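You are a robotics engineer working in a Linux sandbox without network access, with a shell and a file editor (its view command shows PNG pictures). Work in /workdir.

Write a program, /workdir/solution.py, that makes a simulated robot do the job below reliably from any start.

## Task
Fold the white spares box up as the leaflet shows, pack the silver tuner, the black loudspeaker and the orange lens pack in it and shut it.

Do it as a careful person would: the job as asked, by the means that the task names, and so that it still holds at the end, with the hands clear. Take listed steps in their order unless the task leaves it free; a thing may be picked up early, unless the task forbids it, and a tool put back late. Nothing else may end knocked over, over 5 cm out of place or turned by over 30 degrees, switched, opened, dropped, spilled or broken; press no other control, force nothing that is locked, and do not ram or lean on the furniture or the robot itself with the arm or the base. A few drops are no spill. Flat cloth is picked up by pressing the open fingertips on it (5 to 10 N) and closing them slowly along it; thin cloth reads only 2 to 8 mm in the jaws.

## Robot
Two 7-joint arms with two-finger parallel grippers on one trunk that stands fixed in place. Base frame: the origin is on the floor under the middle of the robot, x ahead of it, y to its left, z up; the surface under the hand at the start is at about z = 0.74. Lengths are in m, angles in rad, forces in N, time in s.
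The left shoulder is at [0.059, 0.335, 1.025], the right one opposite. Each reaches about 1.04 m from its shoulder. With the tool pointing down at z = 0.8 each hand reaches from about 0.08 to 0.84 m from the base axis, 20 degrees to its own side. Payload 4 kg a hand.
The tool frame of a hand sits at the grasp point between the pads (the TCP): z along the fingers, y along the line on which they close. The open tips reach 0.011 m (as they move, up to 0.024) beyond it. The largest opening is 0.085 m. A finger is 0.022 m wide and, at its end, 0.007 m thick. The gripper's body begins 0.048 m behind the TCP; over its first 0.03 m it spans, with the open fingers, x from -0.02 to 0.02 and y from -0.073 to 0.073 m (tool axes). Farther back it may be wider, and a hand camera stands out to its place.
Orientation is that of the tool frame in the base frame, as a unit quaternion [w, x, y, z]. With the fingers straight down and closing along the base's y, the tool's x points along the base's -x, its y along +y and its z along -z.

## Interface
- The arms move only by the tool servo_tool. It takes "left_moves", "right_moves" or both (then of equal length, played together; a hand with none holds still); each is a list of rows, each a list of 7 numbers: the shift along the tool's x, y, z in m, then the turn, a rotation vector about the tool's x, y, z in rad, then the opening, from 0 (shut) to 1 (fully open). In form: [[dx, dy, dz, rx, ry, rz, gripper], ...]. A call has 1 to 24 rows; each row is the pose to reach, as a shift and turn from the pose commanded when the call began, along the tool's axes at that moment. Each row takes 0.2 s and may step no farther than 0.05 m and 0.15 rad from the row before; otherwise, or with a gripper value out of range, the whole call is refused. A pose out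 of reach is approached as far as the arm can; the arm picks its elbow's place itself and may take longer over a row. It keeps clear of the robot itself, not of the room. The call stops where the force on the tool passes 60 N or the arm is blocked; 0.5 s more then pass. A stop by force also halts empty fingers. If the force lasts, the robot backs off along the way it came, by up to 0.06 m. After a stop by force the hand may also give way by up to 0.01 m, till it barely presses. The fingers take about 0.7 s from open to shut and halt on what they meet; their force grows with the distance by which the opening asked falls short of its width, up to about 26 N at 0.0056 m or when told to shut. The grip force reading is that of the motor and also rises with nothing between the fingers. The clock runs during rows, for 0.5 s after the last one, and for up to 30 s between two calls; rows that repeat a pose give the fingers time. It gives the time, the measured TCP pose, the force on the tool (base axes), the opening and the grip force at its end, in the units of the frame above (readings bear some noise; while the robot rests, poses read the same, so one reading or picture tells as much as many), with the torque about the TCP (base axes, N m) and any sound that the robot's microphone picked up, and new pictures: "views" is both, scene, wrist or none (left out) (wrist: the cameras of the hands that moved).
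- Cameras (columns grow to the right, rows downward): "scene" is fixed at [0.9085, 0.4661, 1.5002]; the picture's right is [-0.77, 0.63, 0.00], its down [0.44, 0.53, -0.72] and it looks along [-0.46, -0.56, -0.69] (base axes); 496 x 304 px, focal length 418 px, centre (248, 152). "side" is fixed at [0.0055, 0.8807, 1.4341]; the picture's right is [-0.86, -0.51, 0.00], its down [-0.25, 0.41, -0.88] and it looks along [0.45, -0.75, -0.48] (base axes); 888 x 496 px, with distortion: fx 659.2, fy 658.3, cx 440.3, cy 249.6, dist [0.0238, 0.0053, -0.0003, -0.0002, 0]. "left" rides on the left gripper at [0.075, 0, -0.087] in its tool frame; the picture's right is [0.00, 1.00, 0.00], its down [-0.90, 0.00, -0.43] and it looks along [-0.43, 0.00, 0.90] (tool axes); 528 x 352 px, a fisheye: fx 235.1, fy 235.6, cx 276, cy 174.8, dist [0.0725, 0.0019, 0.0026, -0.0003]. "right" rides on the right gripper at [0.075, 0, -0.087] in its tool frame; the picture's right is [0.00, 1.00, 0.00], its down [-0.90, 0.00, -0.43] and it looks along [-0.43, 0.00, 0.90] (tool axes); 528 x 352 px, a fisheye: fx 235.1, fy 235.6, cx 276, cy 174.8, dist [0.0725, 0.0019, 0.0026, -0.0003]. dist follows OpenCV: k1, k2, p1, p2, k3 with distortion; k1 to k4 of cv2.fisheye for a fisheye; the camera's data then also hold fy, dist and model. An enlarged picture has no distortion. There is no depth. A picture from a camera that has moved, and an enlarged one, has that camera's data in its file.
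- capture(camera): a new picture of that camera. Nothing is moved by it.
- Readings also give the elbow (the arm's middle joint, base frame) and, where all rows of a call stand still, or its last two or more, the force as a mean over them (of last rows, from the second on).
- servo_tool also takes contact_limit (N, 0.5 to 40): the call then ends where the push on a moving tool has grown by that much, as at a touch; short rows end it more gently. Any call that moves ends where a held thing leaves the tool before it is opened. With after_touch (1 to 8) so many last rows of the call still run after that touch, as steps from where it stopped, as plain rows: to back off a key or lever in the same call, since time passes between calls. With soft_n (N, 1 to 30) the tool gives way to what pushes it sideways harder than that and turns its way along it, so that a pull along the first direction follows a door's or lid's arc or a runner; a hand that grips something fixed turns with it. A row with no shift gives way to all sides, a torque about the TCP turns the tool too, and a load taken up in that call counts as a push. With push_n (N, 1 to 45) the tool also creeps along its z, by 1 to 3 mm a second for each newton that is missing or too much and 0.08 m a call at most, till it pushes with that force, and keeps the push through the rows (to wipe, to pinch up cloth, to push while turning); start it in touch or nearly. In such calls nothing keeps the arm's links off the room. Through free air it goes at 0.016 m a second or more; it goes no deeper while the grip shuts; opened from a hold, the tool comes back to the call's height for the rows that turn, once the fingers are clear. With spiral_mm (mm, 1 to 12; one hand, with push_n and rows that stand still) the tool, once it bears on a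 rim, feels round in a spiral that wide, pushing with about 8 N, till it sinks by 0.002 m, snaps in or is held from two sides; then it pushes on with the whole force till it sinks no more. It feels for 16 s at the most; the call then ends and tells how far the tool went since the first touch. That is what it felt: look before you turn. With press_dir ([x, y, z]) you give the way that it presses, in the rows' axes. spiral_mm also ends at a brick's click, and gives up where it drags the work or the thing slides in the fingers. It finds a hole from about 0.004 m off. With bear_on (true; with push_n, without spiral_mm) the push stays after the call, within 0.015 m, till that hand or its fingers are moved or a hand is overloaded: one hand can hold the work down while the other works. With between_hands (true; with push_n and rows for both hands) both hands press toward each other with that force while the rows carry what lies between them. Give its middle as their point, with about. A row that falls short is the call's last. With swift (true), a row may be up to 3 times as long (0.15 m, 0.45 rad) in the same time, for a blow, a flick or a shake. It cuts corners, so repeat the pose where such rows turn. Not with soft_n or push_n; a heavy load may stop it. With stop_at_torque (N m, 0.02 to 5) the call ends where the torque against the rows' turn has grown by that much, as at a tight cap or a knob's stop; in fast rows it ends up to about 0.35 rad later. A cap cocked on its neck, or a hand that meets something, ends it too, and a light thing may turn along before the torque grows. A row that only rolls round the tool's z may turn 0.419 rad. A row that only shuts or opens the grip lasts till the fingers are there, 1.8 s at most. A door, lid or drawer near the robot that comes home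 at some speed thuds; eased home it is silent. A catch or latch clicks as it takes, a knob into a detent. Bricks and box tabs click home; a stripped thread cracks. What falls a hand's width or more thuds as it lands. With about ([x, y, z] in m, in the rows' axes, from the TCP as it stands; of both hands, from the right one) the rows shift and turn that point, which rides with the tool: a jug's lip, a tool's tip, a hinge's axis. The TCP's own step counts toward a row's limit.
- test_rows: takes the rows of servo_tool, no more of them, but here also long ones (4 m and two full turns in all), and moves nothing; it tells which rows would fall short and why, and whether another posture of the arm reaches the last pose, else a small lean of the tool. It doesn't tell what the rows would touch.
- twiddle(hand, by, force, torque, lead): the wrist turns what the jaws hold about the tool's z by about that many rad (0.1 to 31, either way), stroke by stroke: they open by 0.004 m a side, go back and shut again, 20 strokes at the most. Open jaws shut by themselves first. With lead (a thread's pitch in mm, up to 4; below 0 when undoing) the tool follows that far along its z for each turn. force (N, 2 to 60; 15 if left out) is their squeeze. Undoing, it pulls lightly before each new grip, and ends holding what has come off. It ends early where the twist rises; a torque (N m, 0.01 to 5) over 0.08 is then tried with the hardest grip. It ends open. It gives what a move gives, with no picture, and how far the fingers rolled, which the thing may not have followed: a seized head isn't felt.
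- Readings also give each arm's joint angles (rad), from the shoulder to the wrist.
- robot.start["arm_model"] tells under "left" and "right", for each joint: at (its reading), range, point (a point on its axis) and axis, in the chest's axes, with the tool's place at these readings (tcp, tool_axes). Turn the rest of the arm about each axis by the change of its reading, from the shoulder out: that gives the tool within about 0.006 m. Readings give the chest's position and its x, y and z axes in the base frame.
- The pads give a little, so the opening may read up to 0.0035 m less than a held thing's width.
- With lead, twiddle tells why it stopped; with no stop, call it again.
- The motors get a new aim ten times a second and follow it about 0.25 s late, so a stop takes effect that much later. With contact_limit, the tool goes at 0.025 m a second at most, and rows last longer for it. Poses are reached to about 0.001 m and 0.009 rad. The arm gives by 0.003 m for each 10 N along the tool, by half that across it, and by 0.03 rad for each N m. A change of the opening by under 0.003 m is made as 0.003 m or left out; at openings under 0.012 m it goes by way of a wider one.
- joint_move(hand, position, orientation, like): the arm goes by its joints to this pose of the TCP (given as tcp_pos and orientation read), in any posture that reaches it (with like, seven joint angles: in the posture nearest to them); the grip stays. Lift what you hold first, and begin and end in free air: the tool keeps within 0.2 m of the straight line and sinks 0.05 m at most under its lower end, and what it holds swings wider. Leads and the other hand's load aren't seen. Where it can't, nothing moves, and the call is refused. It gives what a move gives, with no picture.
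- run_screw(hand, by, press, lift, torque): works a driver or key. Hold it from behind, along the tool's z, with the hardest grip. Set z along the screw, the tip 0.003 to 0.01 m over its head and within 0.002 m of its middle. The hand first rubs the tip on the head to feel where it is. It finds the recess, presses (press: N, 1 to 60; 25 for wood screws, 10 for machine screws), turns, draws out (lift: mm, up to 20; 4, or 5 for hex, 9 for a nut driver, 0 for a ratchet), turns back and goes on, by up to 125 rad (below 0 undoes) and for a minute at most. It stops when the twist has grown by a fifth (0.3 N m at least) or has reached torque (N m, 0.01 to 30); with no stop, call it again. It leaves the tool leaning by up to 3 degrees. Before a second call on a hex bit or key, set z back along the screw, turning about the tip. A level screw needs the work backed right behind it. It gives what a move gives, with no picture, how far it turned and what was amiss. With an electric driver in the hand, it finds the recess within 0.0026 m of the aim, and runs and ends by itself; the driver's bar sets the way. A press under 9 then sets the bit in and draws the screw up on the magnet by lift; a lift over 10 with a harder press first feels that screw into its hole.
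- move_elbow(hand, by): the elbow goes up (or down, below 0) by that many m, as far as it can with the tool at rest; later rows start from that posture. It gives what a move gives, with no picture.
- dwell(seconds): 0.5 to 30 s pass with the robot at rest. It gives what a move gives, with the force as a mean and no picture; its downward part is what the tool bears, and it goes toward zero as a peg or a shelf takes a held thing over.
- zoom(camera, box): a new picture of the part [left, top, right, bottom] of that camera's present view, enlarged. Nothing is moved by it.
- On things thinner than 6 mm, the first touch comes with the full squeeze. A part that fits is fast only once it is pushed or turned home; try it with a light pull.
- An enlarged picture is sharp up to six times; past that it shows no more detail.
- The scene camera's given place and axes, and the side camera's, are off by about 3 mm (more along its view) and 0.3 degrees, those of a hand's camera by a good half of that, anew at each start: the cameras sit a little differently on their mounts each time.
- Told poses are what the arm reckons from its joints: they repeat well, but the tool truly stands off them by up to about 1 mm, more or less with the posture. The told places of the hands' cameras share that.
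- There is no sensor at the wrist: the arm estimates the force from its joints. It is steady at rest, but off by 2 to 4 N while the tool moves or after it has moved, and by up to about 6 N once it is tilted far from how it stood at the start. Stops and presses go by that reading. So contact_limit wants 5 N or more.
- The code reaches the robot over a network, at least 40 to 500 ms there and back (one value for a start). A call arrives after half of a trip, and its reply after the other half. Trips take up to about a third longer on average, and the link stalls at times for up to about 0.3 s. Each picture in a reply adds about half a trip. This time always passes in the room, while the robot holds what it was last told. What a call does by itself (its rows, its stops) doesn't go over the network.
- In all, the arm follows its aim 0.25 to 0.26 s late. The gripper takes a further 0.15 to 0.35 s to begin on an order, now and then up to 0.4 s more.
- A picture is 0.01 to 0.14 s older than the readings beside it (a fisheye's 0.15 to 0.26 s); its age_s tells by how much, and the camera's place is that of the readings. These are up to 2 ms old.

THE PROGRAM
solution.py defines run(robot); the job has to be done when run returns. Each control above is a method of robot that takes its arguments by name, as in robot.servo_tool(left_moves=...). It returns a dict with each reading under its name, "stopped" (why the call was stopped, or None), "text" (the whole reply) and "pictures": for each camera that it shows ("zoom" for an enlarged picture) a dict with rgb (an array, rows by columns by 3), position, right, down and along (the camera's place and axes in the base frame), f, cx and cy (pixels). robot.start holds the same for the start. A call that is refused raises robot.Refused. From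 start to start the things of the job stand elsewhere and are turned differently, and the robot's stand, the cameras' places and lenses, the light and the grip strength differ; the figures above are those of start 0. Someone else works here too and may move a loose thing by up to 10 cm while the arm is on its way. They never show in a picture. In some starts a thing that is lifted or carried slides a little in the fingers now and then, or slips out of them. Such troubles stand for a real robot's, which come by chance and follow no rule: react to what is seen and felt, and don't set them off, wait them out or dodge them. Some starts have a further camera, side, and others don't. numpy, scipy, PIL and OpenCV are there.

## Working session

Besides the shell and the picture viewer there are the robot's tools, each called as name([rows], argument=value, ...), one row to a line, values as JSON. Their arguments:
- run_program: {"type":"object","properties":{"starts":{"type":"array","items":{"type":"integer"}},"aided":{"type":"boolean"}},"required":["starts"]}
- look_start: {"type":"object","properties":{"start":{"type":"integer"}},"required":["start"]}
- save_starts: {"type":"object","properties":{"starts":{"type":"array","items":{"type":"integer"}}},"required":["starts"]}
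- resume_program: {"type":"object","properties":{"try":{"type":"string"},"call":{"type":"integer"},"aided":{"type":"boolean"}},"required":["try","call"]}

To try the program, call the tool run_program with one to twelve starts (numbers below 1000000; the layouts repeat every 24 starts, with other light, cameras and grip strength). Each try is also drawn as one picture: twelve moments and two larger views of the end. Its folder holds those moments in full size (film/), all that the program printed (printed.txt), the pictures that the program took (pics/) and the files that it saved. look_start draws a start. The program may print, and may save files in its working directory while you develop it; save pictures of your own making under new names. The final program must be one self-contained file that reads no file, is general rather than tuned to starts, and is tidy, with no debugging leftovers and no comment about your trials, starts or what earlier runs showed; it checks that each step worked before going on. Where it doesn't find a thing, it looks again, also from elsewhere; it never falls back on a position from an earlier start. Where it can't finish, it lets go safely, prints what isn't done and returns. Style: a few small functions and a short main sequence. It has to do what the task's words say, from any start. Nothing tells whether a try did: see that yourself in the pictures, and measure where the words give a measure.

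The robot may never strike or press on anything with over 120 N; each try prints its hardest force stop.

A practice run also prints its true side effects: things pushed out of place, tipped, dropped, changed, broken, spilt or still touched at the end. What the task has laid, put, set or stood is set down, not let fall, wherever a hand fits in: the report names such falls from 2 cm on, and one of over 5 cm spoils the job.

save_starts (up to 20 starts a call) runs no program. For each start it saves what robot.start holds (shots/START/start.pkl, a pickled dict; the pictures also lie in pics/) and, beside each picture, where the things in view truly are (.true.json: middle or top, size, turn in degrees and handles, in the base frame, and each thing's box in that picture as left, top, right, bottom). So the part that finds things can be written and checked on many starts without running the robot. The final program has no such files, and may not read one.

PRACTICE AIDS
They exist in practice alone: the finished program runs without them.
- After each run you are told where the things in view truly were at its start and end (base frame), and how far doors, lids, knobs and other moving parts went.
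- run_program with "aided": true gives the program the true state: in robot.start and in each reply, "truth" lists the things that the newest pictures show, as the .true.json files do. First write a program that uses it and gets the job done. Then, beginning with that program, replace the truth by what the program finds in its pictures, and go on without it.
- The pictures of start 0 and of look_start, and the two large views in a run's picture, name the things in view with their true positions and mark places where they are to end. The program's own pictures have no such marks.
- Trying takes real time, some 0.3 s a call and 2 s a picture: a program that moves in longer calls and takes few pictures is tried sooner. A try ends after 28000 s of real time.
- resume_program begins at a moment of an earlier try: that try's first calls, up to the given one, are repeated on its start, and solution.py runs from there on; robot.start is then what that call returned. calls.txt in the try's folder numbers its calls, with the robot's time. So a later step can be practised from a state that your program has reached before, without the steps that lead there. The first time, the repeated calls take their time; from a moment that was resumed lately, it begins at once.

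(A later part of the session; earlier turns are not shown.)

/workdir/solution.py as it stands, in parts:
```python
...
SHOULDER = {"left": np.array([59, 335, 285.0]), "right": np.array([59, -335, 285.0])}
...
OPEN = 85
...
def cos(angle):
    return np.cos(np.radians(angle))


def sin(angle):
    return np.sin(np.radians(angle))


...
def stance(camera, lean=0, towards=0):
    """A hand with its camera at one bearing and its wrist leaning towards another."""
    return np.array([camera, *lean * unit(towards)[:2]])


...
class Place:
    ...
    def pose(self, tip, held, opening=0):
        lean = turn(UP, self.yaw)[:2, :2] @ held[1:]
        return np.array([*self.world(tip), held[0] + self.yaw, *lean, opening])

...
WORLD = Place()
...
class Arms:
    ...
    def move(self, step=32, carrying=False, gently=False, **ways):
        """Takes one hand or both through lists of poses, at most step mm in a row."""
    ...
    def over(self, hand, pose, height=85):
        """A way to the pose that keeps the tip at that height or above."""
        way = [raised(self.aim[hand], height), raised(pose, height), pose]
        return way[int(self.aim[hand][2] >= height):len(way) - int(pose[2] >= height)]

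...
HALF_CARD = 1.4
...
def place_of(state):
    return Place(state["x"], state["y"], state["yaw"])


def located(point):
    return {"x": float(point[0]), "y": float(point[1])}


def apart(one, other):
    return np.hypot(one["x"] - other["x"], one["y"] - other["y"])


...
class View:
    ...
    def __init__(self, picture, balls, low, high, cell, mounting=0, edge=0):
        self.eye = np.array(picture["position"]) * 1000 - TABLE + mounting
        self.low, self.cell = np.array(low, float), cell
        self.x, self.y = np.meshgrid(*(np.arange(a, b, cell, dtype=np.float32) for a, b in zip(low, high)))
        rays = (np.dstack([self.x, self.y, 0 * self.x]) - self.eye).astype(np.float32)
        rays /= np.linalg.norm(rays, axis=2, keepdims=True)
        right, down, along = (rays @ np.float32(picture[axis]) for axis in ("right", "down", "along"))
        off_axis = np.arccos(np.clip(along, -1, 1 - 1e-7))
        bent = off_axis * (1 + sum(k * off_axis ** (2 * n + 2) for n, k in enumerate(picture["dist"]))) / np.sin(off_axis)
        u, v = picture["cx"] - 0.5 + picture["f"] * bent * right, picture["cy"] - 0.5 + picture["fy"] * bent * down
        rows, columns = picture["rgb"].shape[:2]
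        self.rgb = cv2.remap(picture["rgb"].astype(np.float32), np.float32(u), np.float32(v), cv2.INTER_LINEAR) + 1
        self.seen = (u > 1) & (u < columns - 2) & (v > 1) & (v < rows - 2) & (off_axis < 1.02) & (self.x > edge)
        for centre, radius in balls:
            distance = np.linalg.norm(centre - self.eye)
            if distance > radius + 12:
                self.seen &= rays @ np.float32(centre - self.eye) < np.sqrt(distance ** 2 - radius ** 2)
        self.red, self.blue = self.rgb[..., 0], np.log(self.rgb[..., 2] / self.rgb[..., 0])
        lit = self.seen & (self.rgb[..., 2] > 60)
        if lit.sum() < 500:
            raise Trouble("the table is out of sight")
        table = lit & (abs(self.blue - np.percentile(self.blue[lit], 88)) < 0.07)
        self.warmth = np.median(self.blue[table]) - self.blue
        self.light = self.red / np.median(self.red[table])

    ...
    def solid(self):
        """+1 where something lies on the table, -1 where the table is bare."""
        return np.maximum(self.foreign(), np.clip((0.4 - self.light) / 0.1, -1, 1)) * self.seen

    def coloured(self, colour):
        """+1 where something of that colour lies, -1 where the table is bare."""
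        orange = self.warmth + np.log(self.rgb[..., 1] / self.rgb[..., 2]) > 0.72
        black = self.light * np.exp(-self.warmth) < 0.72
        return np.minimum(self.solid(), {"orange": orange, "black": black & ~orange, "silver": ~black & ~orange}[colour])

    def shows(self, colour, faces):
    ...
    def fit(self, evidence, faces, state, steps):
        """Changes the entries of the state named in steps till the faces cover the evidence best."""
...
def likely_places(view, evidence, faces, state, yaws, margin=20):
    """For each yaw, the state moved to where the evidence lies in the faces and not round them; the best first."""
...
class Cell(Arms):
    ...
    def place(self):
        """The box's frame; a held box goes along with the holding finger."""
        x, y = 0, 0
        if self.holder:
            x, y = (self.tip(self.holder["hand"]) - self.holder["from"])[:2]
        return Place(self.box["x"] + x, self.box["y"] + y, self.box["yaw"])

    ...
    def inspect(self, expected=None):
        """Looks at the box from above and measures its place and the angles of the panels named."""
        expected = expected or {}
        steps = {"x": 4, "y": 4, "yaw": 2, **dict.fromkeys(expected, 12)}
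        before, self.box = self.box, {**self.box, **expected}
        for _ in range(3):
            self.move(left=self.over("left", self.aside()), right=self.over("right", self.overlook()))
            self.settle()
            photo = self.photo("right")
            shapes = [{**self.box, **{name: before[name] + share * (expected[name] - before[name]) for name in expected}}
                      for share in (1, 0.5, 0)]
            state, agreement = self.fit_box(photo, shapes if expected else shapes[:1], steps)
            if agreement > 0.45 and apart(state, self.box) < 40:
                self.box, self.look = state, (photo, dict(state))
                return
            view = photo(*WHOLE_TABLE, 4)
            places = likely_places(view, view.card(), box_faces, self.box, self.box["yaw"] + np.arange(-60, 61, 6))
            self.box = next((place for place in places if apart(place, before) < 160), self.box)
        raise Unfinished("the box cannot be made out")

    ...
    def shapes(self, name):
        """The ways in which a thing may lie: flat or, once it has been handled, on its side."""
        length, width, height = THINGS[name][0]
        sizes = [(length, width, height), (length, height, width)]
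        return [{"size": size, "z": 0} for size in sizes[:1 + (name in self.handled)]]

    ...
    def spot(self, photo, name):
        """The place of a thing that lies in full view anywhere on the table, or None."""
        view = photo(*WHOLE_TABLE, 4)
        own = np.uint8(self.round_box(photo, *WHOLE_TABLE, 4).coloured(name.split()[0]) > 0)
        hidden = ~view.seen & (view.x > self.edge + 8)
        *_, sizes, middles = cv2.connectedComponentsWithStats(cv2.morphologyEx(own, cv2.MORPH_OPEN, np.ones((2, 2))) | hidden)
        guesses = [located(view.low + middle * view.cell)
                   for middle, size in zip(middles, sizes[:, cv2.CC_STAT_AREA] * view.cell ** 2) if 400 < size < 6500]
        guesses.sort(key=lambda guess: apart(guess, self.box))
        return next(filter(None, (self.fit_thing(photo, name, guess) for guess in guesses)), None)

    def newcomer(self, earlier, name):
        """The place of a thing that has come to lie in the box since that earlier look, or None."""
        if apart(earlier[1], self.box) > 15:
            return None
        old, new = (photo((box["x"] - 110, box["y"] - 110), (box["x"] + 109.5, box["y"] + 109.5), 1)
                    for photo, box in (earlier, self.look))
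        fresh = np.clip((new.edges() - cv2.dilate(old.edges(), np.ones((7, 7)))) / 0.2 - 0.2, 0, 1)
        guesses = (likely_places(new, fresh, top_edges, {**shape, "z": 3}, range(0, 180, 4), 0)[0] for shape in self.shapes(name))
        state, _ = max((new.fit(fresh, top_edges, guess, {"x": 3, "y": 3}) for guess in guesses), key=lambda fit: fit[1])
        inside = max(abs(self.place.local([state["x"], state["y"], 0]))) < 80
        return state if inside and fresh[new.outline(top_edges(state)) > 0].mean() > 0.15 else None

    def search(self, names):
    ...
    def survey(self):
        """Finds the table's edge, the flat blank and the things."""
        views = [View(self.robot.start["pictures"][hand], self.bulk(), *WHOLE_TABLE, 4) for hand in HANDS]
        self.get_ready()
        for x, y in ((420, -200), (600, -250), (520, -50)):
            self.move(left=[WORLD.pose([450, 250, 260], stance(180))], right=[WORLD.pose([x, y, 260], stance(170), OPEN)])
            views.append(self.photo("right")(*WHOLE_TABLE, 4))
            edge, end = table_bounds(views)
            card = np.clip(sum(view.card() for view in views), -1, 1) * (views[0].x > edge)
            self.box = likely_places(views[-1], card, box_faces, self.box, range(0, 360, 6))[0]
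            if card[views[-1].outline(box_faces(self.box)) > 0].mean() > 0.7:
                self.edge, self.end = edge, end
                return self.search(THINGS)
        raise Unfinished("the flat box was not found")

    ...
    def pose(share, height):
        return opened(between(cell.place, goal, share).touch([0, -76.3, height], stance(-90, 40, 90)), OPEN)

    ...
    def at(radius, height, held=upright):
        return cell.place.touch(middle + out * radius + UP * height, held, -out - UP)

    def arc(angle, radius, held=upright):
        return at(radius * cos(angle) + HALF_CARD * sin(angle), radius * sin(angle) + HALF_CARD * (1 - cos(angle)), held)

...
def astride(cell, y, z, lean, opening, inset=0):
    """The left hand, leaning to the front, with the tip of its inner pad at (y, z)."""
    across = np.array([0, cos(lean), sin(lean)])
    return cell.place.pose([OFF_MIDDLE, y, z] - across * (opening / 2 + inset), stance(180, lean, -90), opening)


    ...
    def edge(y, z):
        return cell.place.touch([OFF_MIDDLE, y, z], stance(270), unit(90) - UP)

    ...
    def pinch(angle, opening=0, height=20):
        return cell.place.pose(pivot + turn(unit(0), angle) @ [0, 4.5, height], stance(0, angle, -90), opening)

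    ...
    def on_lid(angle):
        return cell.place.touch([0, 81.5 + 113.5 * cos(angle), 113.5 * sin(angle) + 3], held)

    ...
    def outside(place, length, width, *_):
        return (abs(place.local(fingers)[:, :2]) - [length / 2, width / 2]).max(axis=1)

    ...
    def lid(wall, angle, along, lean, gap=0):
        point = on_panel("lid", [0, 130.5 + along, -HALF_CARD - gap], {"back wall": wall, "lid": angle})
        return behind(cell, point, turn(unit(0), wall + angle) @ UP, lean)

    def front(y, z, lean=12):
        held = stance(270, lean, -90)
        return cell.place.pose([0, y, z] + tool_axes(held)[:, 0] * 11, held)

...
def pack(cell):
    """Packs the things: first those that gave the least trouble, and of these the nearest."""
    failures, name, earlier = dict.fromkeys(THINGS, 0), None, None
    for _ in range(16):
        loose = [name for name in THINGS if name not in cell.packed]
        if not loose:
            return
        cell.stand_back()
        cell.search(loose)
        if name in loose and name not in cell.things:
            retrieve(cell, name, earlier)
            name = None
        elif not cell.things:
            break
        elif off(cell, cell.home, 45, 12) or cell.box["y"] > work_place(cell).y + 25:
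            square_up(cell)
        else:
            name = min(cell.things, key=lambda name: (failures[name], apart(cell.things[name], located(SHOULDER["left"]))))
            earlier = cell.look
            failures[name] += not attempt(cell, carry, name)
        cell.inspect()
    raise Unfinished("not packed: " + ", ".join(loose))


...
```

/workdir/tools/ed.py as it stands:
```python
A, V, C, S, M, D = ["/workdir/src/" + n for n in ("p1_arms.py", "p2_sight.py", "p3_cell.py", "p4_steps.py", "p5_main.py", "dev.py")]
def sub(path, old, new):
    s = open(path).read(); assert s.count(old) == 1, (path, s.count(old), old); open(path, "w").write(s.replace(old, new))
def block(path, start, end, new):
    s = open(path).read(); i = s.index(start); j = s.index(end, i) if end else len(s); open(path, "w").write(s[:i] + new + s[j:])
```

```bash
cd /workdir && cat src/p4_steps.py
```

```text
# ---------------------------------------------------------------- moving the box

def between(start, goal, share):
    return Place(start.x + (goal.x - start.x) * share, start.y + (goal.y - start.y) * share,
                 start.yaw + wrap(goal.yaw - start.yaw) * share)


def slide_blank(cell, goal):
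    """Slides the flat blank over the table, with a corner of each open fingertip resting in one of its slots."""
    def pose(share, height):
        return opened(between(cell.place, goal, share).touch([0, -76.3, height], stance(-90, 40, 90)), OPEN)

    cell.move(right=cell.over("right", pose(0, 60)))
    cell.confirm("right")
    cell.move(right=[pose(0, 6)])
    cell.seek("right", pose(0, 6))
    cell.move(step=15, right=[pose(0, -9)] * 2)
    cell.move(step=15, right=[pose(share, -9) for share in (0.25, 0.5, 0.75, 1, 1)])
    cell.move(right=[shifted(cell.aim["right"], (pose(1, 0)[:3] - cell.tip("right")) * [1, 1, 0])])
    cell.box.update(x=goal.x, y=goal.y, yaw=goal.yaw)


def slide_tray(cell, goal):
    """Slides the tray over the table by its front wall or, while that is still down, by its near side."""
    spot, camera = ((87, 0), -90) if cell.flat() else ((0, -78.5), 0)

    def pose(share, opening, height=25):
        return between(cell.place, goal, share).pose([*spot, height], stance(camera), opening)

    if cell.flat():
        cell.stand_back()
    cell.move(left=cell.over("left", pose(0, 35, 75)))
    cell.confirm("right")
    cell.move(left=[pose(0, 35), pose(0, 0), pose(0, 0), pose(0, 0)])
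    try:
        cell.move(step=20, carrying=True, left=[pose(share, 0) for share in (0.5, 1, 1)])
    finally:
        cell.move(left=[opened(cell.aim["left"], 35)] * 3)
    cell.box.update(x=goal.x, y=goal.y, yaw=goal.yaw)


def work_place(cell):
    """Where the box stands square to the robot, with room for the arms between it, the things and the wall."""
    x = cell.edge + (160 if cell.edge < 420 else 100)
    if len(cell.packed) == len(THINGS):
        return Place(x, max(cell.box["y"], cell.end + 720), 180)
    y, room, breadth = (-135, 265, 230) if cell.flat() else (-20, 170, 200)
    for thing in cell.things.values():
        if abs(thing["x"] - x) < breadth:
            y = min(y, thing["y"] - room * np.sqrt(1 - ((thing["x"] - x) / breadth) ** 2))
    return Place(x, y, 180)


# ---------------------------------------------------------------- folding

OFF_MIDDLE = -15  # the left hand works the front here, which leaves room for the right one beside it
# y and z of the inner pad's tip and the hand's lean: round the fold, down past the wall's edge, then up to the front
ROLL = ((-42, 62, 35), (-41, 49, 33), (-44, 38, 27), (-50, 29, 20), (-56, 21, 14), (-56, 12, 8), (-55, 4, 0),
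        (-57, 6, 0), (-60, 8, -2), (-64, 10, -3), (-68, 12, -4), (-73, 11, -5))


def fold(cell, name, to, stay=0):
    """The right hand folds a flat panel up and on past the angle at which it is to stand, while the left holds."""
    _, crease, bearing, outline = PANELS[name]
    out = unit(bearing)
    length = max(np.subtract(outline, crease) @ out[:2])
    middle = np.array([crease[0], crease[1] or {"side": 10, "wing": 210}[name.split()[1]], 0.0])
    upright = stance(-270 if name == "flap" else -180)
    leaning = stance(upright[0], 20 * (name != "flap"), 90)

    def at(radius, height, held=upright):
        return cell.place.touch(middle + out * radius + UP * height, held, -out - UP)

    def arc(angle, radius, held=upright):
        return at(radius * cos(angle) + HALF_CARD * sin(angle), radius * sin(angle) + HALF_CARD * (1 - cos(angle)), held)

    cell.move(right=cell.over("right", at(length + 15, 5)))
    middle += out * crack(cell, at, length, turn(UP, cell.box["yaw"]) @ out)
    radius = length - 10
    cell.move(step=12, right=[at(length + 5, 2), at(length - 5, 3), at(length - 9, 9), at(length - 16, 16)]
              + [arc(angle, radius) for angle in (50, 70)]
              + [arc(angle, radius, leaning) for angle in np.linspace(90, to, 6)])
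    cell.seek("right", arc(to, radius, leaning))
    if stay:
        cell.wait(stay)
    cell.move(right=[arc(angle, radius, leaning) for angle in np.linspace(to, 85, 4)[1:]] + [at(10, 70, leaning)])


def crack(cell, at, length, out):
    """Presses on the edge of a flat panel and lifts it by friction, so that a finger then fits under it.

    Gives how much farther out than expected the edge was met; no edge is met where the panel is already up.
    """
    for force in (18, 21, 24):
        cell.move(right=[at(length + 15, 5), at(length + 15, -1), at(length + 6, -1)])
        pose = at(length - 12, -1)
        for _ in range(5):
            cell.move(step=4, right=[pose])
            offset = (cell.tip("right") - at(length, 0)[:3]) @ out
            lacking, height = force - cell.force("right") @ out, cell.tip("right")[2]
            if offset < -10:
                return 0
            if lacking < 1.5 and height < 0.6:
                break
            pose = shifted(pose, -out * np.clip(0.8 * lacking, 0, 8) - UP * max(0, height + 0.3))
        radius = length - cell.give("right") @ out
        cell.move(step=12, right=[at(offset + radius * cos(angle), radius * sin(angle)) for angle in (15, 35, 55)])
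        lifted = np.linalg.norm(cell.give("right")) > 2.5
        cell.move(step=20, right=[at(offset + length * 0.7 + 8, length * 0.7 + 5), at(offset + length + 8, 8)])
        if lifted:
            return offset
    raise Trouble("an edge could not be lifted")


def sweep_ear(cell, hand, name, held, to=166):
    """Shut fingertips sweep an ear round its upright crease."""
    x, y = SIGN[name.split()[0]], 1 if "back" in name else -1
    finger = np.vstack([TIP_CORNERS, TIP_CORNERS * [0.64, 2.1, 1] - UP * 15]) @ tool_axes(held).T
    way = []
    for angle in [-75, -40, *np.linspace(0, to, 10)]:
        along, push = np.array([-x * sin(angle), y * cos(angle), 0]), np.array([-x * cos(angle), -y * sin(angle), 0])
        lead = np.exp(finger @ push / 2)
        point = np.array([x * 89, y * 78.3, 0]) + along * 42 - push * HALF_CARD - lead @ finger / lead.sum()
        way.append(cell.place.pose([*point[:2], 9 - finger[:4, 2].min()], held))
    cell.move(**{hand: cell.over(hand, way[0])})
    cell.move(step=20, **{hand: way[1:] + way[-1:]})
    cell.move(**{hand: way[-2:-6:-1] + [raised(way[-5], 80)]})


def hold(cell, hand, spot, held):
    cell.move(**{hand: cell.over(hand, cell.place.touch([*spot, 75], held))})
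    cell.confirm("right")
    cell.press(hand, spot, held)


def hold_base(cell, hand):
    hold(cell, hand, *(((0, -20), stance(0, 35, -90)) if hand == "left" else ((OFF_MIDDLE, 40), stance(-270, 15, 90))))


def raise_sides(cell, names):
    hold_base(cell, "left")
    for name in names:
        fold(cell, name, 163)


def turn_back_ears(cell, names):
    hold_base(cell, "left")
    for name in names:
        sweep_ear(cell, "right", name, stance(-180, 8, 90))


def turn_front_ears(cell, names):
    """Sweeping an ear bends its side outwards, so the side is then pushed upright again."""
    held = stance(0, 8, -90)
    hold_base(cell, "right")
    for name in names:
        sweep_ear(cell, "left", name, held)
        out = SIGN[name.split()[0]] * unit(0)
        outside, upright = (cell.place.touch(out * x + [0, -40, 40], held, -out) for x in (110, 85))
        cell.move(left=cell.over("left", outside) + [upright] * 2)
        cell.move(left=[outside])


def astride(cell, y, z, lean, opening, inset=0):
    """The left hand, leaning to the front, with the tip of its inner pad at (y, z)."""
    across = np.array([0, cos(lean), sin(lean)])
    return cell.place.pose([OFF_MIDDLE, y, z] - across * (opening / 2 + inset), stance(180, lean, -90), opening)


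def raise_front(cell):
    """The left hand lifts the free edge by friction, then gets under it and raises the front wall."""
    def edge(y, z):
        return cell.place.touch([OFF_MIDDLE, y, z], stance(270), unit(90) - UP)

    if cell.box["front wall"] < 25:
        cell.move(left=cell.over("left", edge(-194, 15)))
        cell.move(step=8, left=[edge(-192, 6), edge(-190, -1.5), edge(-173.5, -2), edge(-173.5, -2)])
        cell.move(step=6, left=[edge(*point) for point in ((-172.5, 14), (-168, 26), (-160, 36), (-153, 39))])
        cell.move(left=[edge(-175, 25), edge(-195, 25), astride(cell, -192, 25, 35, 0, 5), astride(cell, -192, 10, 35, 0, 5)])
    else:
        cell.move(left=cell.over("left", astride(cell, -160, 10, 35, 0, 5)))
    cell.move(step=10, left=[astride(cell, y, z, 35, opening, 5) for y, z, opening in (
        (-160, 10, 0), (-152, 24, 0), (-141, 46, 0), (-118, 64, 30), (-94, 72, 52), (-68, 76, 52), (-50, 74, 52))])


def beside_fold(cell):
    return cell.place.pose([95, 10, 90], stance(-270, 12, 0))


def seat_tabs(cell):
    """The right hand leaves the base and presses down on the rolled wall."""
    def on_fold(height):
        return cell.place.touch([69, -77, height], stance(-270, 30, 0))

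    cell.release()
    cell.move(right=[raised(cell.aim["right"], 80), beside_fold(cell), on_fold(75), on_fold(58)])
    for depth in (45, 38, 31, 24, 17):
        cell.move(step=4, right=[on_fold(depth)] * 2)
        if cell.force("right")[2] > 34:
            return


def roll_front(cell, _):
    """The left hand rolls the inner wall over the ears and holds it there while the right one presses its tabs home."""
    hold_base(cell, "right")
    raise_front(cell)
    try:
        for y, z, lean in ROLL:
            opening = (y + 83.2 + max(lean / 20, -0.6 * lean)) / cos(lean)
            cell.move(step=5, left=[astride(cell, y, z, lean, opening)] * 2)
        cell.move(left=[astride(cell, -77, 9, -5, 8)] * 3)
        if cell.width("left") > 20:
            raise Trouble("the inner wall has jammed between the jaws")
        seat_tabs(cell)
    finally:
        cell.move(left=[cell.place.pose([OFF_MIDDLE, -78, 12], stance(180), OPEN)] * 5)
    cell.move(right=[raised(cell.measured("right"), 80), beside_fold(cell)])


# ---------------------------------------------------------------- the lid

def behind(cell, point, normal, lean):
    """The right hand's shut fingertips, leaning to the right, against a face of the lid or the back wall."""
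    return cell.place.touch(point, stance(-180, lean, 90), normal)


def raise_back(cell, _, tilt=45):
    """The left hand tips the tray by its front wall, and the right one folds the back wall up from below."""
    pivot = np.array([0, -83.0, 0])

    def pinch(angle, opening=0, height=20):
        return cell.place.pose(pivot + turn(unit(0), angle) @ [0, 4.5, height], stance(0, angle, -90), opening)

    def wall(angle, lean, gap=0):
        point = on_panel("back wall", [0, 109.5, -HALF_CARD - gap], {"back wall": angle})
        return behind(cell, pivot + turn(unit(0), tilt) @ (point - pivot), turn(unit(0), angle + tilt) @ UP, lean)

    cell.move(left=cell.over("left", pinch(0, 35, 75)))
    cell.confirm("right")
    cell.move(left=[pinch(0, 35), pinch(0), pinch(0), pinch(0)], right=[cell.place.pose([0, 350, 110], stance(-180, 15, 90))])
    try:
        if cell.width("left") < 5:
            raise Trouble("the front wall was missed")
        cell.move(carrying=True, left=[pinch(angle) for angle in np.linspace(0, tilt, 9)[1:]])
        cell.move(carrying=True, right=[cell.place.pose([0, 190, 110], stance(-180, 50, 90)), wall(0, 72, 22)])
        way = [wall(angle, 72 - 0.65 * angle) for angle in (0, 15, 30, 45, 60, 75, 93)]
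        cell.move(step=12, carrying=True, right=way + way[-1:])
        cell.move(right=way[-2:2:-1] + [wall(45, 40, 60)])
    finally:
        cell.move(right=[cell.place.pose([0, 350, 200], stance(-180, 14, 90))])
        cell.move(left=[pinch(angle) for angle in np.linspace(tilt, 0, 9)] + [pinch(0), pinch(0, 30), pinch(0, 30), pinch(0, 30)])


def press_front(cell):
    """Presses the front wall's rolled top down, so that its tabs sit fully home."""
    rim = cell.place.pose([0, -77, 52], stance(0))
    cell.move(left=cell.over("left", raised(rim, 60)))
    cell.move(step=4, left=[shifted(rim, -UP * 22)] * 3)


def fold_lid_panels(cell, names):
    """The left hand pins the lid to the table, and the right one folds its wings and its flap."""
    held = stance(0, 35, -90)

    def on_lid(angle):
        return cell.place.touch([0, 81.5 + 113.5 * cos(angle), 113.5 * sin(angle) + 3], held)

    cell.confirm("right")
    cell.move(left=cell.over("left", on_lid(cell.box["back wall"] + 25), 120), right=[cell.place.pose([0, 340, 200], stance(-180, 10, 90))])
    cell.move(step=15, left=[on_lid(angle) for angle in np.linspace(cell.box["back wall"], 1, 4)])
    cell.press("left", (0, 195), held)
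    try:
        for name in names:
            fold(cell, name, *((102, 0) if name == "flap" else (171, 4)))
    finally:
        cell.release()
        cell.move(right=[raised(cell.measured("right"), 90), cell.place.pose([0, 350, 150], stance(-180, 10, 90))])
        cell.move(step=15, left=[on_lid(angle) for angle in (0, 10, 20, 30, 45, 60)])


# ---------------------------------------------------------------- packing and shutting

SQUEEZE = 6  # the opening asked of jaws that hold a thing


def gaping(grip):
    return opened(grip, grip[6] + 28 if grip[6] < 45 else OPEN)


def finger_room(cell, name, grip):
    """How far the fingers, gaping round a thing, keep from the box's walls and from the other things; 14 is plenty."""
    fingers = grip[:3] + np.outer([-0.5, 0.5], tool_axes(grip[3:6])[:, 1]) * gaping(grip)[6]

    def outside(place, length, width, *_):
        return (abs(place.local(fingers)[:, :2]) - [length / 2, width / 2]).max(axis=1)

    return min(14, *abs(outside(cell.place, 174, 158)) - 15,
               *(outside(place_of(thing), *thing["size"]).min() for other, thing in cell.things.items() if other != name))


def grip_on(cell, name):
    """The left hand's pose on a thing: upright, across it if there is room; far off, leaning about the jaws' line."""
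    thing, (length, width, _) = cell.things[name], THINGS[name][0]
    spot = np.array([thing["x"], thing["y"], thing["z"] + 4.0])
    grips = [WORLD.pose(spot + unit(thing["yaw"] + 90) * aside, stance(wrap(thing["yaw"] + across, 180)), size)
             for across, size, aside in ((0, width, 0), (90, length, 0), (90, length, 8), (90, length, -8))]
    if cell.reaches("left", grips[0]):
        return max(grips, key=lambda grip: finger_room(cell, name, grip))
    away = np.degrees(np.arctan2(*(spot - SHOULDER["left"])[1::-1]))
    camera = away + wrap(thing["yaw"] - away, 90)
    for lean in range(5, 55):
        pose = WORLD.pose(spot + UP * 10 * sin(lean), stance(camera, lean, camera + 180),
                          width if abs(wrap(camera - thing["yaw"], 180)) < 45 else length)
        if cell.reaches("left", raised(pose, 45)):
            return pose
    raise Unfinished(f"the {name} lies out of reach")


def grasp(cell, grip):
    """Comes down round a thing, as far as its neighbours allow, and grips it; gives the pose of the grip."""
    cell.move(left=cell.over("left", raised(gaping(grip), 60), 75))
    cell.move(step=8, gently=True, left=[gaping(grip)])
    height = cell.tip("left")[2]
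    if height > 27:
        raise Trouble("a finger came down on something")
    if height > grip[2] + 7:
        grip = raised(grip, height + 2)
        cell.move(left=[gaping(grip)])
    cell.move(left=[opened(grip, SQUEEZE)] * 5)
    if not cell.holds("left"):
        raise Trouble("nothing is in the jaws")
    return grip


def take_to(cell, goal, height):
    """Carries the thing in the left hand by way of the box's front to the goal, and lowers it till it bears."""
    front = np.array([*cell.place.world([0, -130, height]), *goal[3:]])
    cell.move(step=25, carrying=True, left=[raised(cell.aim["left"], height), front, raised(goal, height)])
    cell.confirm("right")
    cell.move(step=8, carrying=True, gently=True, left=[goal])
    if cell.tip("left")[2] > height - 39:
        raise Trouble("something is in the way")
    if not cell.holds("left"):
        raise Trouble("the thing has slipped")


def clear_spot(cell, name, grip):
    """The pose that sets a thing down in front of the box, away from the others."""
    def room(spot):
        return min([90] + [apart(thing, located(spot)) for other, thing in cell.things.items() if other != name])

    height = grip[2] - cell.things[name]["z"] - 2
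    return np.array([*max((cell.place.world([x, -165, height]) for x in (0, -70, 50, -130)), key=room), *grip[3:]])


def move_thing(cell, name):
    """Puts a thing in its place in the box or, from a grip that doesn't fit in there, down in front of the box."""
    grip = grip_on(cell, name)
    fits = not grip[4:6].any() and grip[6] < 45
    goal = cell.place.pose([*THINGS[name][1], 5], stance(180)) if fits else clear_spot(cell, name, grip)
    cell.handled.add(name)
    grip = opened(grasp(cell, grip), SQUEEZE)
    height = grip[2] + 66
    try:
        take_to(cell, opened(goal, SQUEEZE), height)
    except Trouble:
        if cell.holds("left"):
            cell.move(step=25, carrying=True, left=cell.over("left", raised(grip, height), height))
            cell.move(step=8, gently=True, left=[grip])
        raise
    if fits:
        cell.packed.add(name)


def carry(cell, name):
    """Takes a last look at a thing on the table and moves it."""
    cell.move(left=cell.over("left", opened(raised(grip_on(cell, name), 75), OPEN)))
    cell.confirm("right")
    seen = cell.fit_thing(cell.photo("left"), name, cell.things[name])
    if not seen or apart(seen, cell.things[name]) > 20:
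        raise Trouble(f"the {name} is no longer where it was")
    cell.things[name] = seen
    move_thing(cell, name)


def shut(cell):
    """The right hand swings the lid over; the left one backs the tray, tucks the flap in and presses the lid down."""
    def lid(wall, angle, along, lean, gap=0):
        point = on_panel("lid", [0, 130.5 + along, -HALF_CARD - gap], {"back wall": wall, "lid": angle})
        return behind(cell, point, turn(unit(0), wall + angle) @ UP, lean)

    def front(y, z, lean=12):
        held = stance(270, lean, -90)
        return cell.place.pose([0, y, z] + tool_axes(held)[:, 0] * 11, held)

    cell.move(left=cell.over("left", front(-112, 70, 25)))
    cell.confirm("right")
    cell.move(left=[front(-108, 25, 25)], right=cell.over("right", cell.place.pose([0, 335, 45], stance(-180, 25, 90)), 150))
    cell.move(left=[front(-84, 25, 25)], right=[cell.place.pose([0, 290, 40], stance(-180, 45, 90)), lid(24, 0, 145, 58, 18)])
    cell.move(step=20, right=[lid(35, 0, 145, 58), lid(45, 0, 140, 60), lid(55, 0, 130, 62), lid(60, 0, 80, 62), lid(65, 0, 45, 58)])
    cell.move(step=10, right=[lid(78, 0, 40, 52), lid(89, 0, 40, 45), lid(89, 15, 40, 45), lid(89, 30, 42, 40),
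                              lid(89, 45, 45, 30), lid(89, 58, 48, 30), lid(89, 72, 50, 30)])
    cell.seek("right", lid(90, 73, 50, 30), 15)
    cell.move(left=[front(-125, 25, 25), front(-125, 56)])
    cell.move(step=8, left=[front(-67, 56)] * 2)
    cell.move(step=4, right=[lid(90, 85, 50, 30)] * 2)
    cell.seek("right", lid(90, 83, 50, 30), 22, 4)
    cell.move(left=[front(-95, 58), front(-95, 100), front(-50, 100), front(-50, 85)])
    cell.move(step=8, gently=True, left=[front(-50, 51)])
    if cell.tip("left")[2] > 52:
        raise Trouble("the lid has not gone all the way down")
```

```bash
cd /workdir && cat tools/sm.sh && sh tools/sm.sh 123 | cut -c1-260 | head -80; cat tools/build.sh; awk 'length>120 {print FILENAME": "FNR": "length}' src/p*.py
```

```text
#!/bin/bash
# sm.sh runprefix : exceptions, odd postures and worst fits of each start
for d in /workdir/runs/$1*; do echo "== $(basename $d) $(grep -oE 'ELBOW-[0-9]+' $d/log.txt | sort | tail -1) $(grep -oE 'J2[lr][-0-9.]+' $d/log.txt | sort | head -1) calls $(wc -l < $d/calls.txt)"
grep -E "FIT inspect.*\(|EXC|leant|thud|THING.*true" $d/log.txt | sed -E 's/FIT inspect:[0-9]+ //; s/at [-0-9.,]+ //; s/ L\[.*//' | cut -c1-${2:-100}; done
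== 123_start53 ELBOW-670  calls 311
[74] q0.73 err 0.1,0.4,-0.1 NS 92(91) FS 88(86) NFE -42(-42) FFE -40(-38) NBE -42(-42) FBE -38(-38) 
[88] q0.72 err 0.1,0.4,-0.1 NBE 85(92) FBE 78(88) NS 89(87) FS 84(82) 
[106] q0.74 err -0.1,0.6,0.1 NFE 85(88) FFE 85(88) NS 91(92) FS 88(87) 
[140] q0.74 err -0.1,-0.0,0.1 FW 88(90) WT 40(95) IW 45(84) 
[162] q0.73 err 0.6,0.9,-0.1 BW 27(28) 
[206] q0.69 err 1.5,2.4,-0.3 NW 100(100) FW 110(101) F 52(52) BW 24(24) 
[311] q0.63 err 0.8,0.9,-0.1 BW 87(88) L 92(94) F 88 
== 123_start54 ELBOW-643  calls 297
[79] q0.73 err 0.7,0.1,0.2 NS 88(89) FS 90(89) NFE -36(-40) FFE -42(-41) NBE -40(-40) FBE -40(-41) 
[93] q0.73 err 0.3,0.2,0.0 NBE 84(89) FBE 77(88) NS 82(84) FS 85(84) 
[111] q0.76 err 0.2,0.1,0.2 NFE 90(90) FFE 94(88) NS 90(90) FS 88(90) 
[147] q0.75 err 0.8,-0.0,0.2 FW 88(89) WT 88(94) IW 90(85) 
[169] q0.74 err 0.6,-0.2,0.1 BW 26(27) 
[212] q0.68 err 1.6,1.6,-0.3 NW 98(97) FW 98(99) F 55(55) BW 24(24) 
[297] q0.67 err 0.7,0.9,-0.2 BW 85(88) L 92(94) F 88(86) 
== 123_start55 ELBOW-658  calls 294
[73] q0.74 err -0.3,0.2,0.1 NS 89(90) FS 92(89) NFE -42(-42) FFE -41(-41) NBE -40(-42) FBE -40(-41) 
[87] q0.73 err -1.1,-0.6,0.3 NBE 84(88) FBE 76(87) NS 88(85) FS 86(84) 
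[105] q0.77 err -0.6,-0.5,0.1 NFE 85(90) FFE 85(89) NS 90(91) FS 89(90) 
[138] q0.77 err -1.3,-0.9,0.3 FW 87(89) WT 44(94) IW 45(85) 
[160] q0.77 err 0.1,-0.3,-0.1 BW 26(27) 
[204] q0.71 err -0.2,0.9,0.1 NW 99(99) FW 100(100) F 53(52) BW 24(24) 
[294] q0.66 err -0.2,1.4,0.0 BW 84(88) L 98(94) F 88 
== 123_start56 ELBOW-632  calls 283
[66] q0.75 err -0.7,0.2,0.1 NS 87(87) FS 88(87) NFE -35(-39) FFE -40(-40) NBE -41(-39) FBE -40(-40) 
[80] q0.75 err -0.5,0.8,-0.1 NBE 97(86) FBE 79(87) NS 81(83) FS 84(83) 
[98] q0.77 err -0.7,0.1,-0.1 NFE 76(87) FFE 79(86) NS 88(88) FS 86(88) 
[133] q0.74 err -1.1,-0.6,0.1 FW 86(89) WT 44(94) IW 57(85) 
[155] q0.75 err 0.4,1.0,0.1 BW 25(25) 
[204] q0.69 err -0.7,2.3,0.1 NW 100(98) FW 98(98) F 51(49) BW 23(22) 
[283] q0.67 err 0.2,2.9,0.0 BW 83(88) L 92(94) F 88 
== 123_start57 ELBOW-607  calls 320
[58] q0.73 err 1.5,-0.4,0.1 NS 89(88) FS 88(87) NFE -40(-40) FFE -38(-39) NBE -39(-40) FBE -38 
[72] q0.74 err 1.6,-0.6,-0.2 NBE 77(86) FBE 86(87) NS 85(83) FS 85 
[90] q0.74 err 2.1,0.0,-0.0 NFE 34(87) FFE 86(87) NS 87(89) FS 90 
[124] q0.69 err 2.0,-0.8,-0.1 FW 88(89) WT 88(92) IW 90(87) 
[146] q0.74 err 2.1,-0.1,-0.3 BW 25(26) 
[188] q0.67 err 2.1,0.8,0.1 NW 98(97) FW 104 F 58(54) BW 24(23) 
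[320] q0.65 err 1.1,0.3,-0.1 BW 112(88) L 92 F 88(86) 
== 123_start58 ELBOW-589  calls 288
[7] THING silver tuner guess 757,-5 true [0.494, 0.158, 0.748]
[7] THING silver tuner guess 683,89 true [0.494, 0.158, 0.748]
[67] q0.75 err 1.6,-1.1,0.2 NS 85(88) FS 82(83) NFE -40(-40) FFE -36(-37) NBE -38(-40) FBE -36 
[81] q0.75 err 1.2,-1.0,0.4 NBE 60(87) FBE 81(86) NS 82(84) FS 81 
[99] q0.77 err 1.7,-0.9,0.2 NFE 47(86) FFE 88(89) NS 87(89) FS 84 
[135] q0.67 err 0.3,-1.9,0.3 FW 88(89) WT 44(90) IW 45(89) 
[157] q0.75 err 1.4,-1.1,0.4 BW 25(26) 
[200] q0.69 err 1.7,-1.0,0.3 NW 97(99) FW 96 F 42(52) BW 20(23) 
[288] q0.64 err 0.6,1.0,-0.3 BW 86(88) L 92 F 88(85) 
#!/bin/bash
# build.sh [dev|e]
cd /workdir; F="src/p1_arms.py src/p2_sight.py src/p3_cell.py src/p4_steps.py src/p5_main.py"
case "$1" in dev) F="$F src/dev.py";; e) F="$F src/dev.py src/e.py";; esac
cat $F > solution.py; python3 -c "import ast;ast.parse(open('solution.py').read())" && python3 -m pyflakes solution.py 2>/dev/null | head; wc -l solution.py
src/p2_sight.py: 107: 122
src/p2_sight.py: 140: 121
src/p3_cell.py: 66: 121
src/p3_cell.py: 125: 126
src/p3_cell.py: 138: 130
src/p3_cell.py: 139: 121
src/p3_cell.py: 159: 122
src/p4_steps.py: 75: 121
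src/p4_steps.py: 179: 126
src/p4_steps.py: 240: 126
src/p4_steps.py: 251: 130
src/p4_steps.py: 269: 140
src/p4_steps.py: 298: 122
src/p4_steps.py: 398: 125
src/p4_steps.py: 399: 126
src/p4_steps.py: 400: 133
src/p5_main.py: 109: 123
```

```bash
cd /workdir && cp -r src src_123 && cat > /tmp/tidy.py <<'EOF'
import sys
sys.path.insert(0, "tools")
from ed import *
sub(V, """        bent = off_axis * (1 + sum(k * off_axis ** (2 * n + 2) for n, k in enumerate(picture["dist"]))) / np.sin(off_axis)
""", """        fisheye = off_axis * (1 + sum(k * off_axis ** (2 * n + 2) for n, k in enumerate(picture["dist"])))
        bent = fisheye / np.sin(off_axis)
""")
sub(V, """        return np.minimum(self.solid(), {"orange": orange, "black": black & ~orange, "silver": ~black & ~orange}[colour])
""", """        own = {"orange": orange, "black": black & ~orange, "silver": ~black & ~orange}[colour]
        return np.minimum(self.solid(), own)
""")
sub(C, """            shapes = [{**self.box, **{name: before[name] + share * (expected[name] - before[name]) for name in expected}}
                      for share in (1, 0.5, 0)]
""", """            shapes = [{**self.box, **{key: before[key] + share * (expected[key] - before[key]) for key in expected}}
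                      for share in (1, 0.5, 0)]
""")
sub(C, """        *_, sizes, middles = cv2.connectedComponentsWithStats(cv2.morphologyEx(own, cv2.MORPH_OPEN, np.ones((2, 2))) | hidden)
""", """        patches = cv2.morphologyEx(own, cv2.MORPH_OPEN, np.ones((2, 2))) | hidden
        *_, sizes, middles = cv2.connectedComponentsWithStats(patches)
""")
sub(C, """        guesses = (likely_places(new, fresh, top_edges, {**shape, "z": 3}, range(0, 180, 4), 0)[0] for shape in self.shapes(name))
        state, _ = max((new.fit(fresh, top_edges, guess, {"x": 3, "y": 3}) for guess in guesses), key=lambda fit: fit[1])
""", """        guesses = (likely_places(new, fresh, top_edges, {**shape, "z": 3}, range(0, 180, 4), 0)[0]
                   for shape in self.shapes(name))
        fits = (new.fit(fresh, top_edges, guess, {"x": 3, "y": 3}) for guess in guesses)
        state, _ = max(fits, key=lambda fit: fit[1])
""")
sub(C, """            self.move(left=[WORLD.pose([450, 250, 260], stance(180))], right=[WORLD.pose([x, y, 260], stance(170), OPEN)])
""", """            self.move(left=[WORLD.pose([450, 250, 260], stance(180))],
                      right=[WORLD.pose([x, y, 260], stance(170), OPEN)])
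""")
sub(S, """    cell.move(right=[arc(angle, radius, leaning) for angle in np.linspace(to, 85, 4)[1:]] + [at(10, 70, leaning)])
""", """    cell.move(right=[arc(angle, radius, leaning) for angle in np.linspace(to, 85, 4)[1:]] + [at(10, 70, leaning)])
""")
sub(S, """        cell.move(left=[edge(-175, 25), edge(-195, 25), astride(cell, -192, 25, 35, 0, 5), astride(cell, -192, 10, 35, 0, 5)])
""", """        cell.move(left=[edge(-175, 25), edge(-195, 25)] + [astride(cell, -192, z, 35, 0, 5) for z in (25, 10)])
""")
sub(S, """    cell.move(left=[pinch(0, 35), pinch(0), pinch(0), pinch(0)], right=[cell.place.pose([0, 350, 110], stance(-180, 15, 90))])
""", """    cell.move(left=[pinch(0, 35)] + [pinch(0)] * 3, right=[cell.place.pose([0, 350, 110], stance(-180, 15, 90))])
""")
sub(S, """        cell.move(left=[pinch(angle) for angle in np.linspace(tilt, 0, 9)] + [pinch(0), pinch(0, 30), pinch(0, 30), pinch(0, 30)])
""", """        cell.move(left=[pinch(angle) for angle in np.linspace(tilt, 0, 9)] + [pinch(0)] + [pinch(0, 30)] * 3)
""")
sub(S, """    cell.move(left=cell.over("left", on_lid(cell.box["back wall"] + 25), 120), right=[cell.place.pose([0, 340, 200], stance(-180, 10, 90))])
""", """    cell.move(left=cell.over("left", on_lid(cell.box["back wall"] + 25), 120),
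              right=[cell.place.pose([0, 340, 200], stance(-180, 10, 90))])
""")
sub(S, """               *(outside(place_of(thing), *thing["size"]).min() for other, thing in cell.things.items() if other != name))
""", """               *(outside(place_of(thing), *thing["size"]).min() for thing in others(cell, name)))
""")
sub(S, """def finger_room(cell, name, grip):
""", """def others(cell, name):
    return [thing for other, thing in cell.things.items() if other != name]


def finger_room(cell, name, grip):
""")
sub(S, """        return min([90] + [apart(thing, located(spot)) for other, thing in cell.things.items() if other != name])
""", """        return min([90] + [apart(thing, located(spot)) for thing in others(cell, name)])
""")
sub(S, """    cell.move(left=[front(-108, 25, 25)], right=cell.over("right", cell.place.pose([0, 335, 45], stance(-180, 25, 90)), 150))
    cell.move(left=[front(-84, 25, 25)], right=[cell.place.pose([0, 290, 40], stance(-180, 45, 90)), lid(24, 0, 145, 58, 18)])
    cell.move(step=20, right=[lid(35, 0, 145, 58), lid(45, 0, 140, 60), lid(55, 0, 130, 62), lid(60, 0, 80, 62), lid(65, 0, 45, 58)])
""", """    cell.move(left=[front(-108, 25, 25)],
              right=cell.over("right", cell.place.pose([0, 335, 45], stance(-180, 25, 90)), 150))
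    cell.move(left=[front(-84, 25, 25)],
              right=[cell.place.pose([0, 290, 40], stance(-180, 45, 90)), lid(24, 0, 145, 58, 18)])
    cell.move(step=20, right=[lid(35, 0, 145, 58), lid(45, 0, 140, 60), lid(55, 0, 130, 62), lid(60, 0, 80, 62),
                              lid(65, 0, 45, 58)])
""")
sub(M, """            name = min(cell.things, key=lambda name: (failures[name], apart(cell.things[name], located(SHOULDER["left"]))))
""", """            shoulder = located(SHOULDER["left"])
            name = min(cell.things, key=lambda name: (failures[name], apart(cell.things[name], shoulder)))
""")
EOF
python3 /tmp/tidy.py; awk 'length>120 {print FILENAME": "FNR": "length": "$0}' src/p*.py; sh tools/build.sh; python3 -m pyflakes solution.py
```

```text
src/p4_steps.py: 75: 121:         return at(radius * cos(angle) + HALF_CARD * sin(angle), radius * sin(angle) + HALF_CARD * (1 - cos(angle)), held)
1255 solution.py
python3.13: No module named pyflakes
```

```bash
cd /workdir && cat > /tmp/tidy2.py <<'EOF'
import sys
sys.path.insert(0, "tools")
from ed import *
sub(S, """        return at(radius * cos(angle) + HALF_CARD * sin(angle), radius * sin(angle) + HALF_CARD * (1 - cos(angle)), held)
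""", """        return at(radius * cos(angle) + HALF_CARD * sin(angle),
                  radius * sin(angle) + HALF_CARD * (1 - cos(angle)), held)
""")
EOF
python3 /tmp/tidy2.py; sh tools/build.sh
cat > tools/names.py <<'EOF'
import ast, builtins, collections
tree = ast.parse(open('/workdir/solution.py').read())
stores, loads, attrs = collections.Counter(), collections.Counter(), collections.Counter()
for n in ast.walk(tree):
    if isinstance(n, ast.Name): (stores if isinstance(n.ctx, ast.Store) else loads)[n.id] += 1
    if isinstance(n, (ast.FunctionDef, ast.ClassDef)): stores[n.name] += 1
    if isinstance(n, ast.arg): stores[n.arg] += 1
    if isinstance(n, ast.alias): stores[(n.asname or n.name).split('.')[0]] += 1
    if isinstance(n, ast.ExceptHandler) and n.name: stores[n.name] += 1
    if isinstance(n, ast.Attribute): attrs[n.attr] += 1
print('undefined', [k for k in loads if k not in stores and not hasattr(builtins, k)])
print('unused', [k for k in stores if k not in loads and k not in attrs])
EOF
python3 tools/names.py
```

```text
1256 solution.py
undefined []
unused ['run', '_']
```

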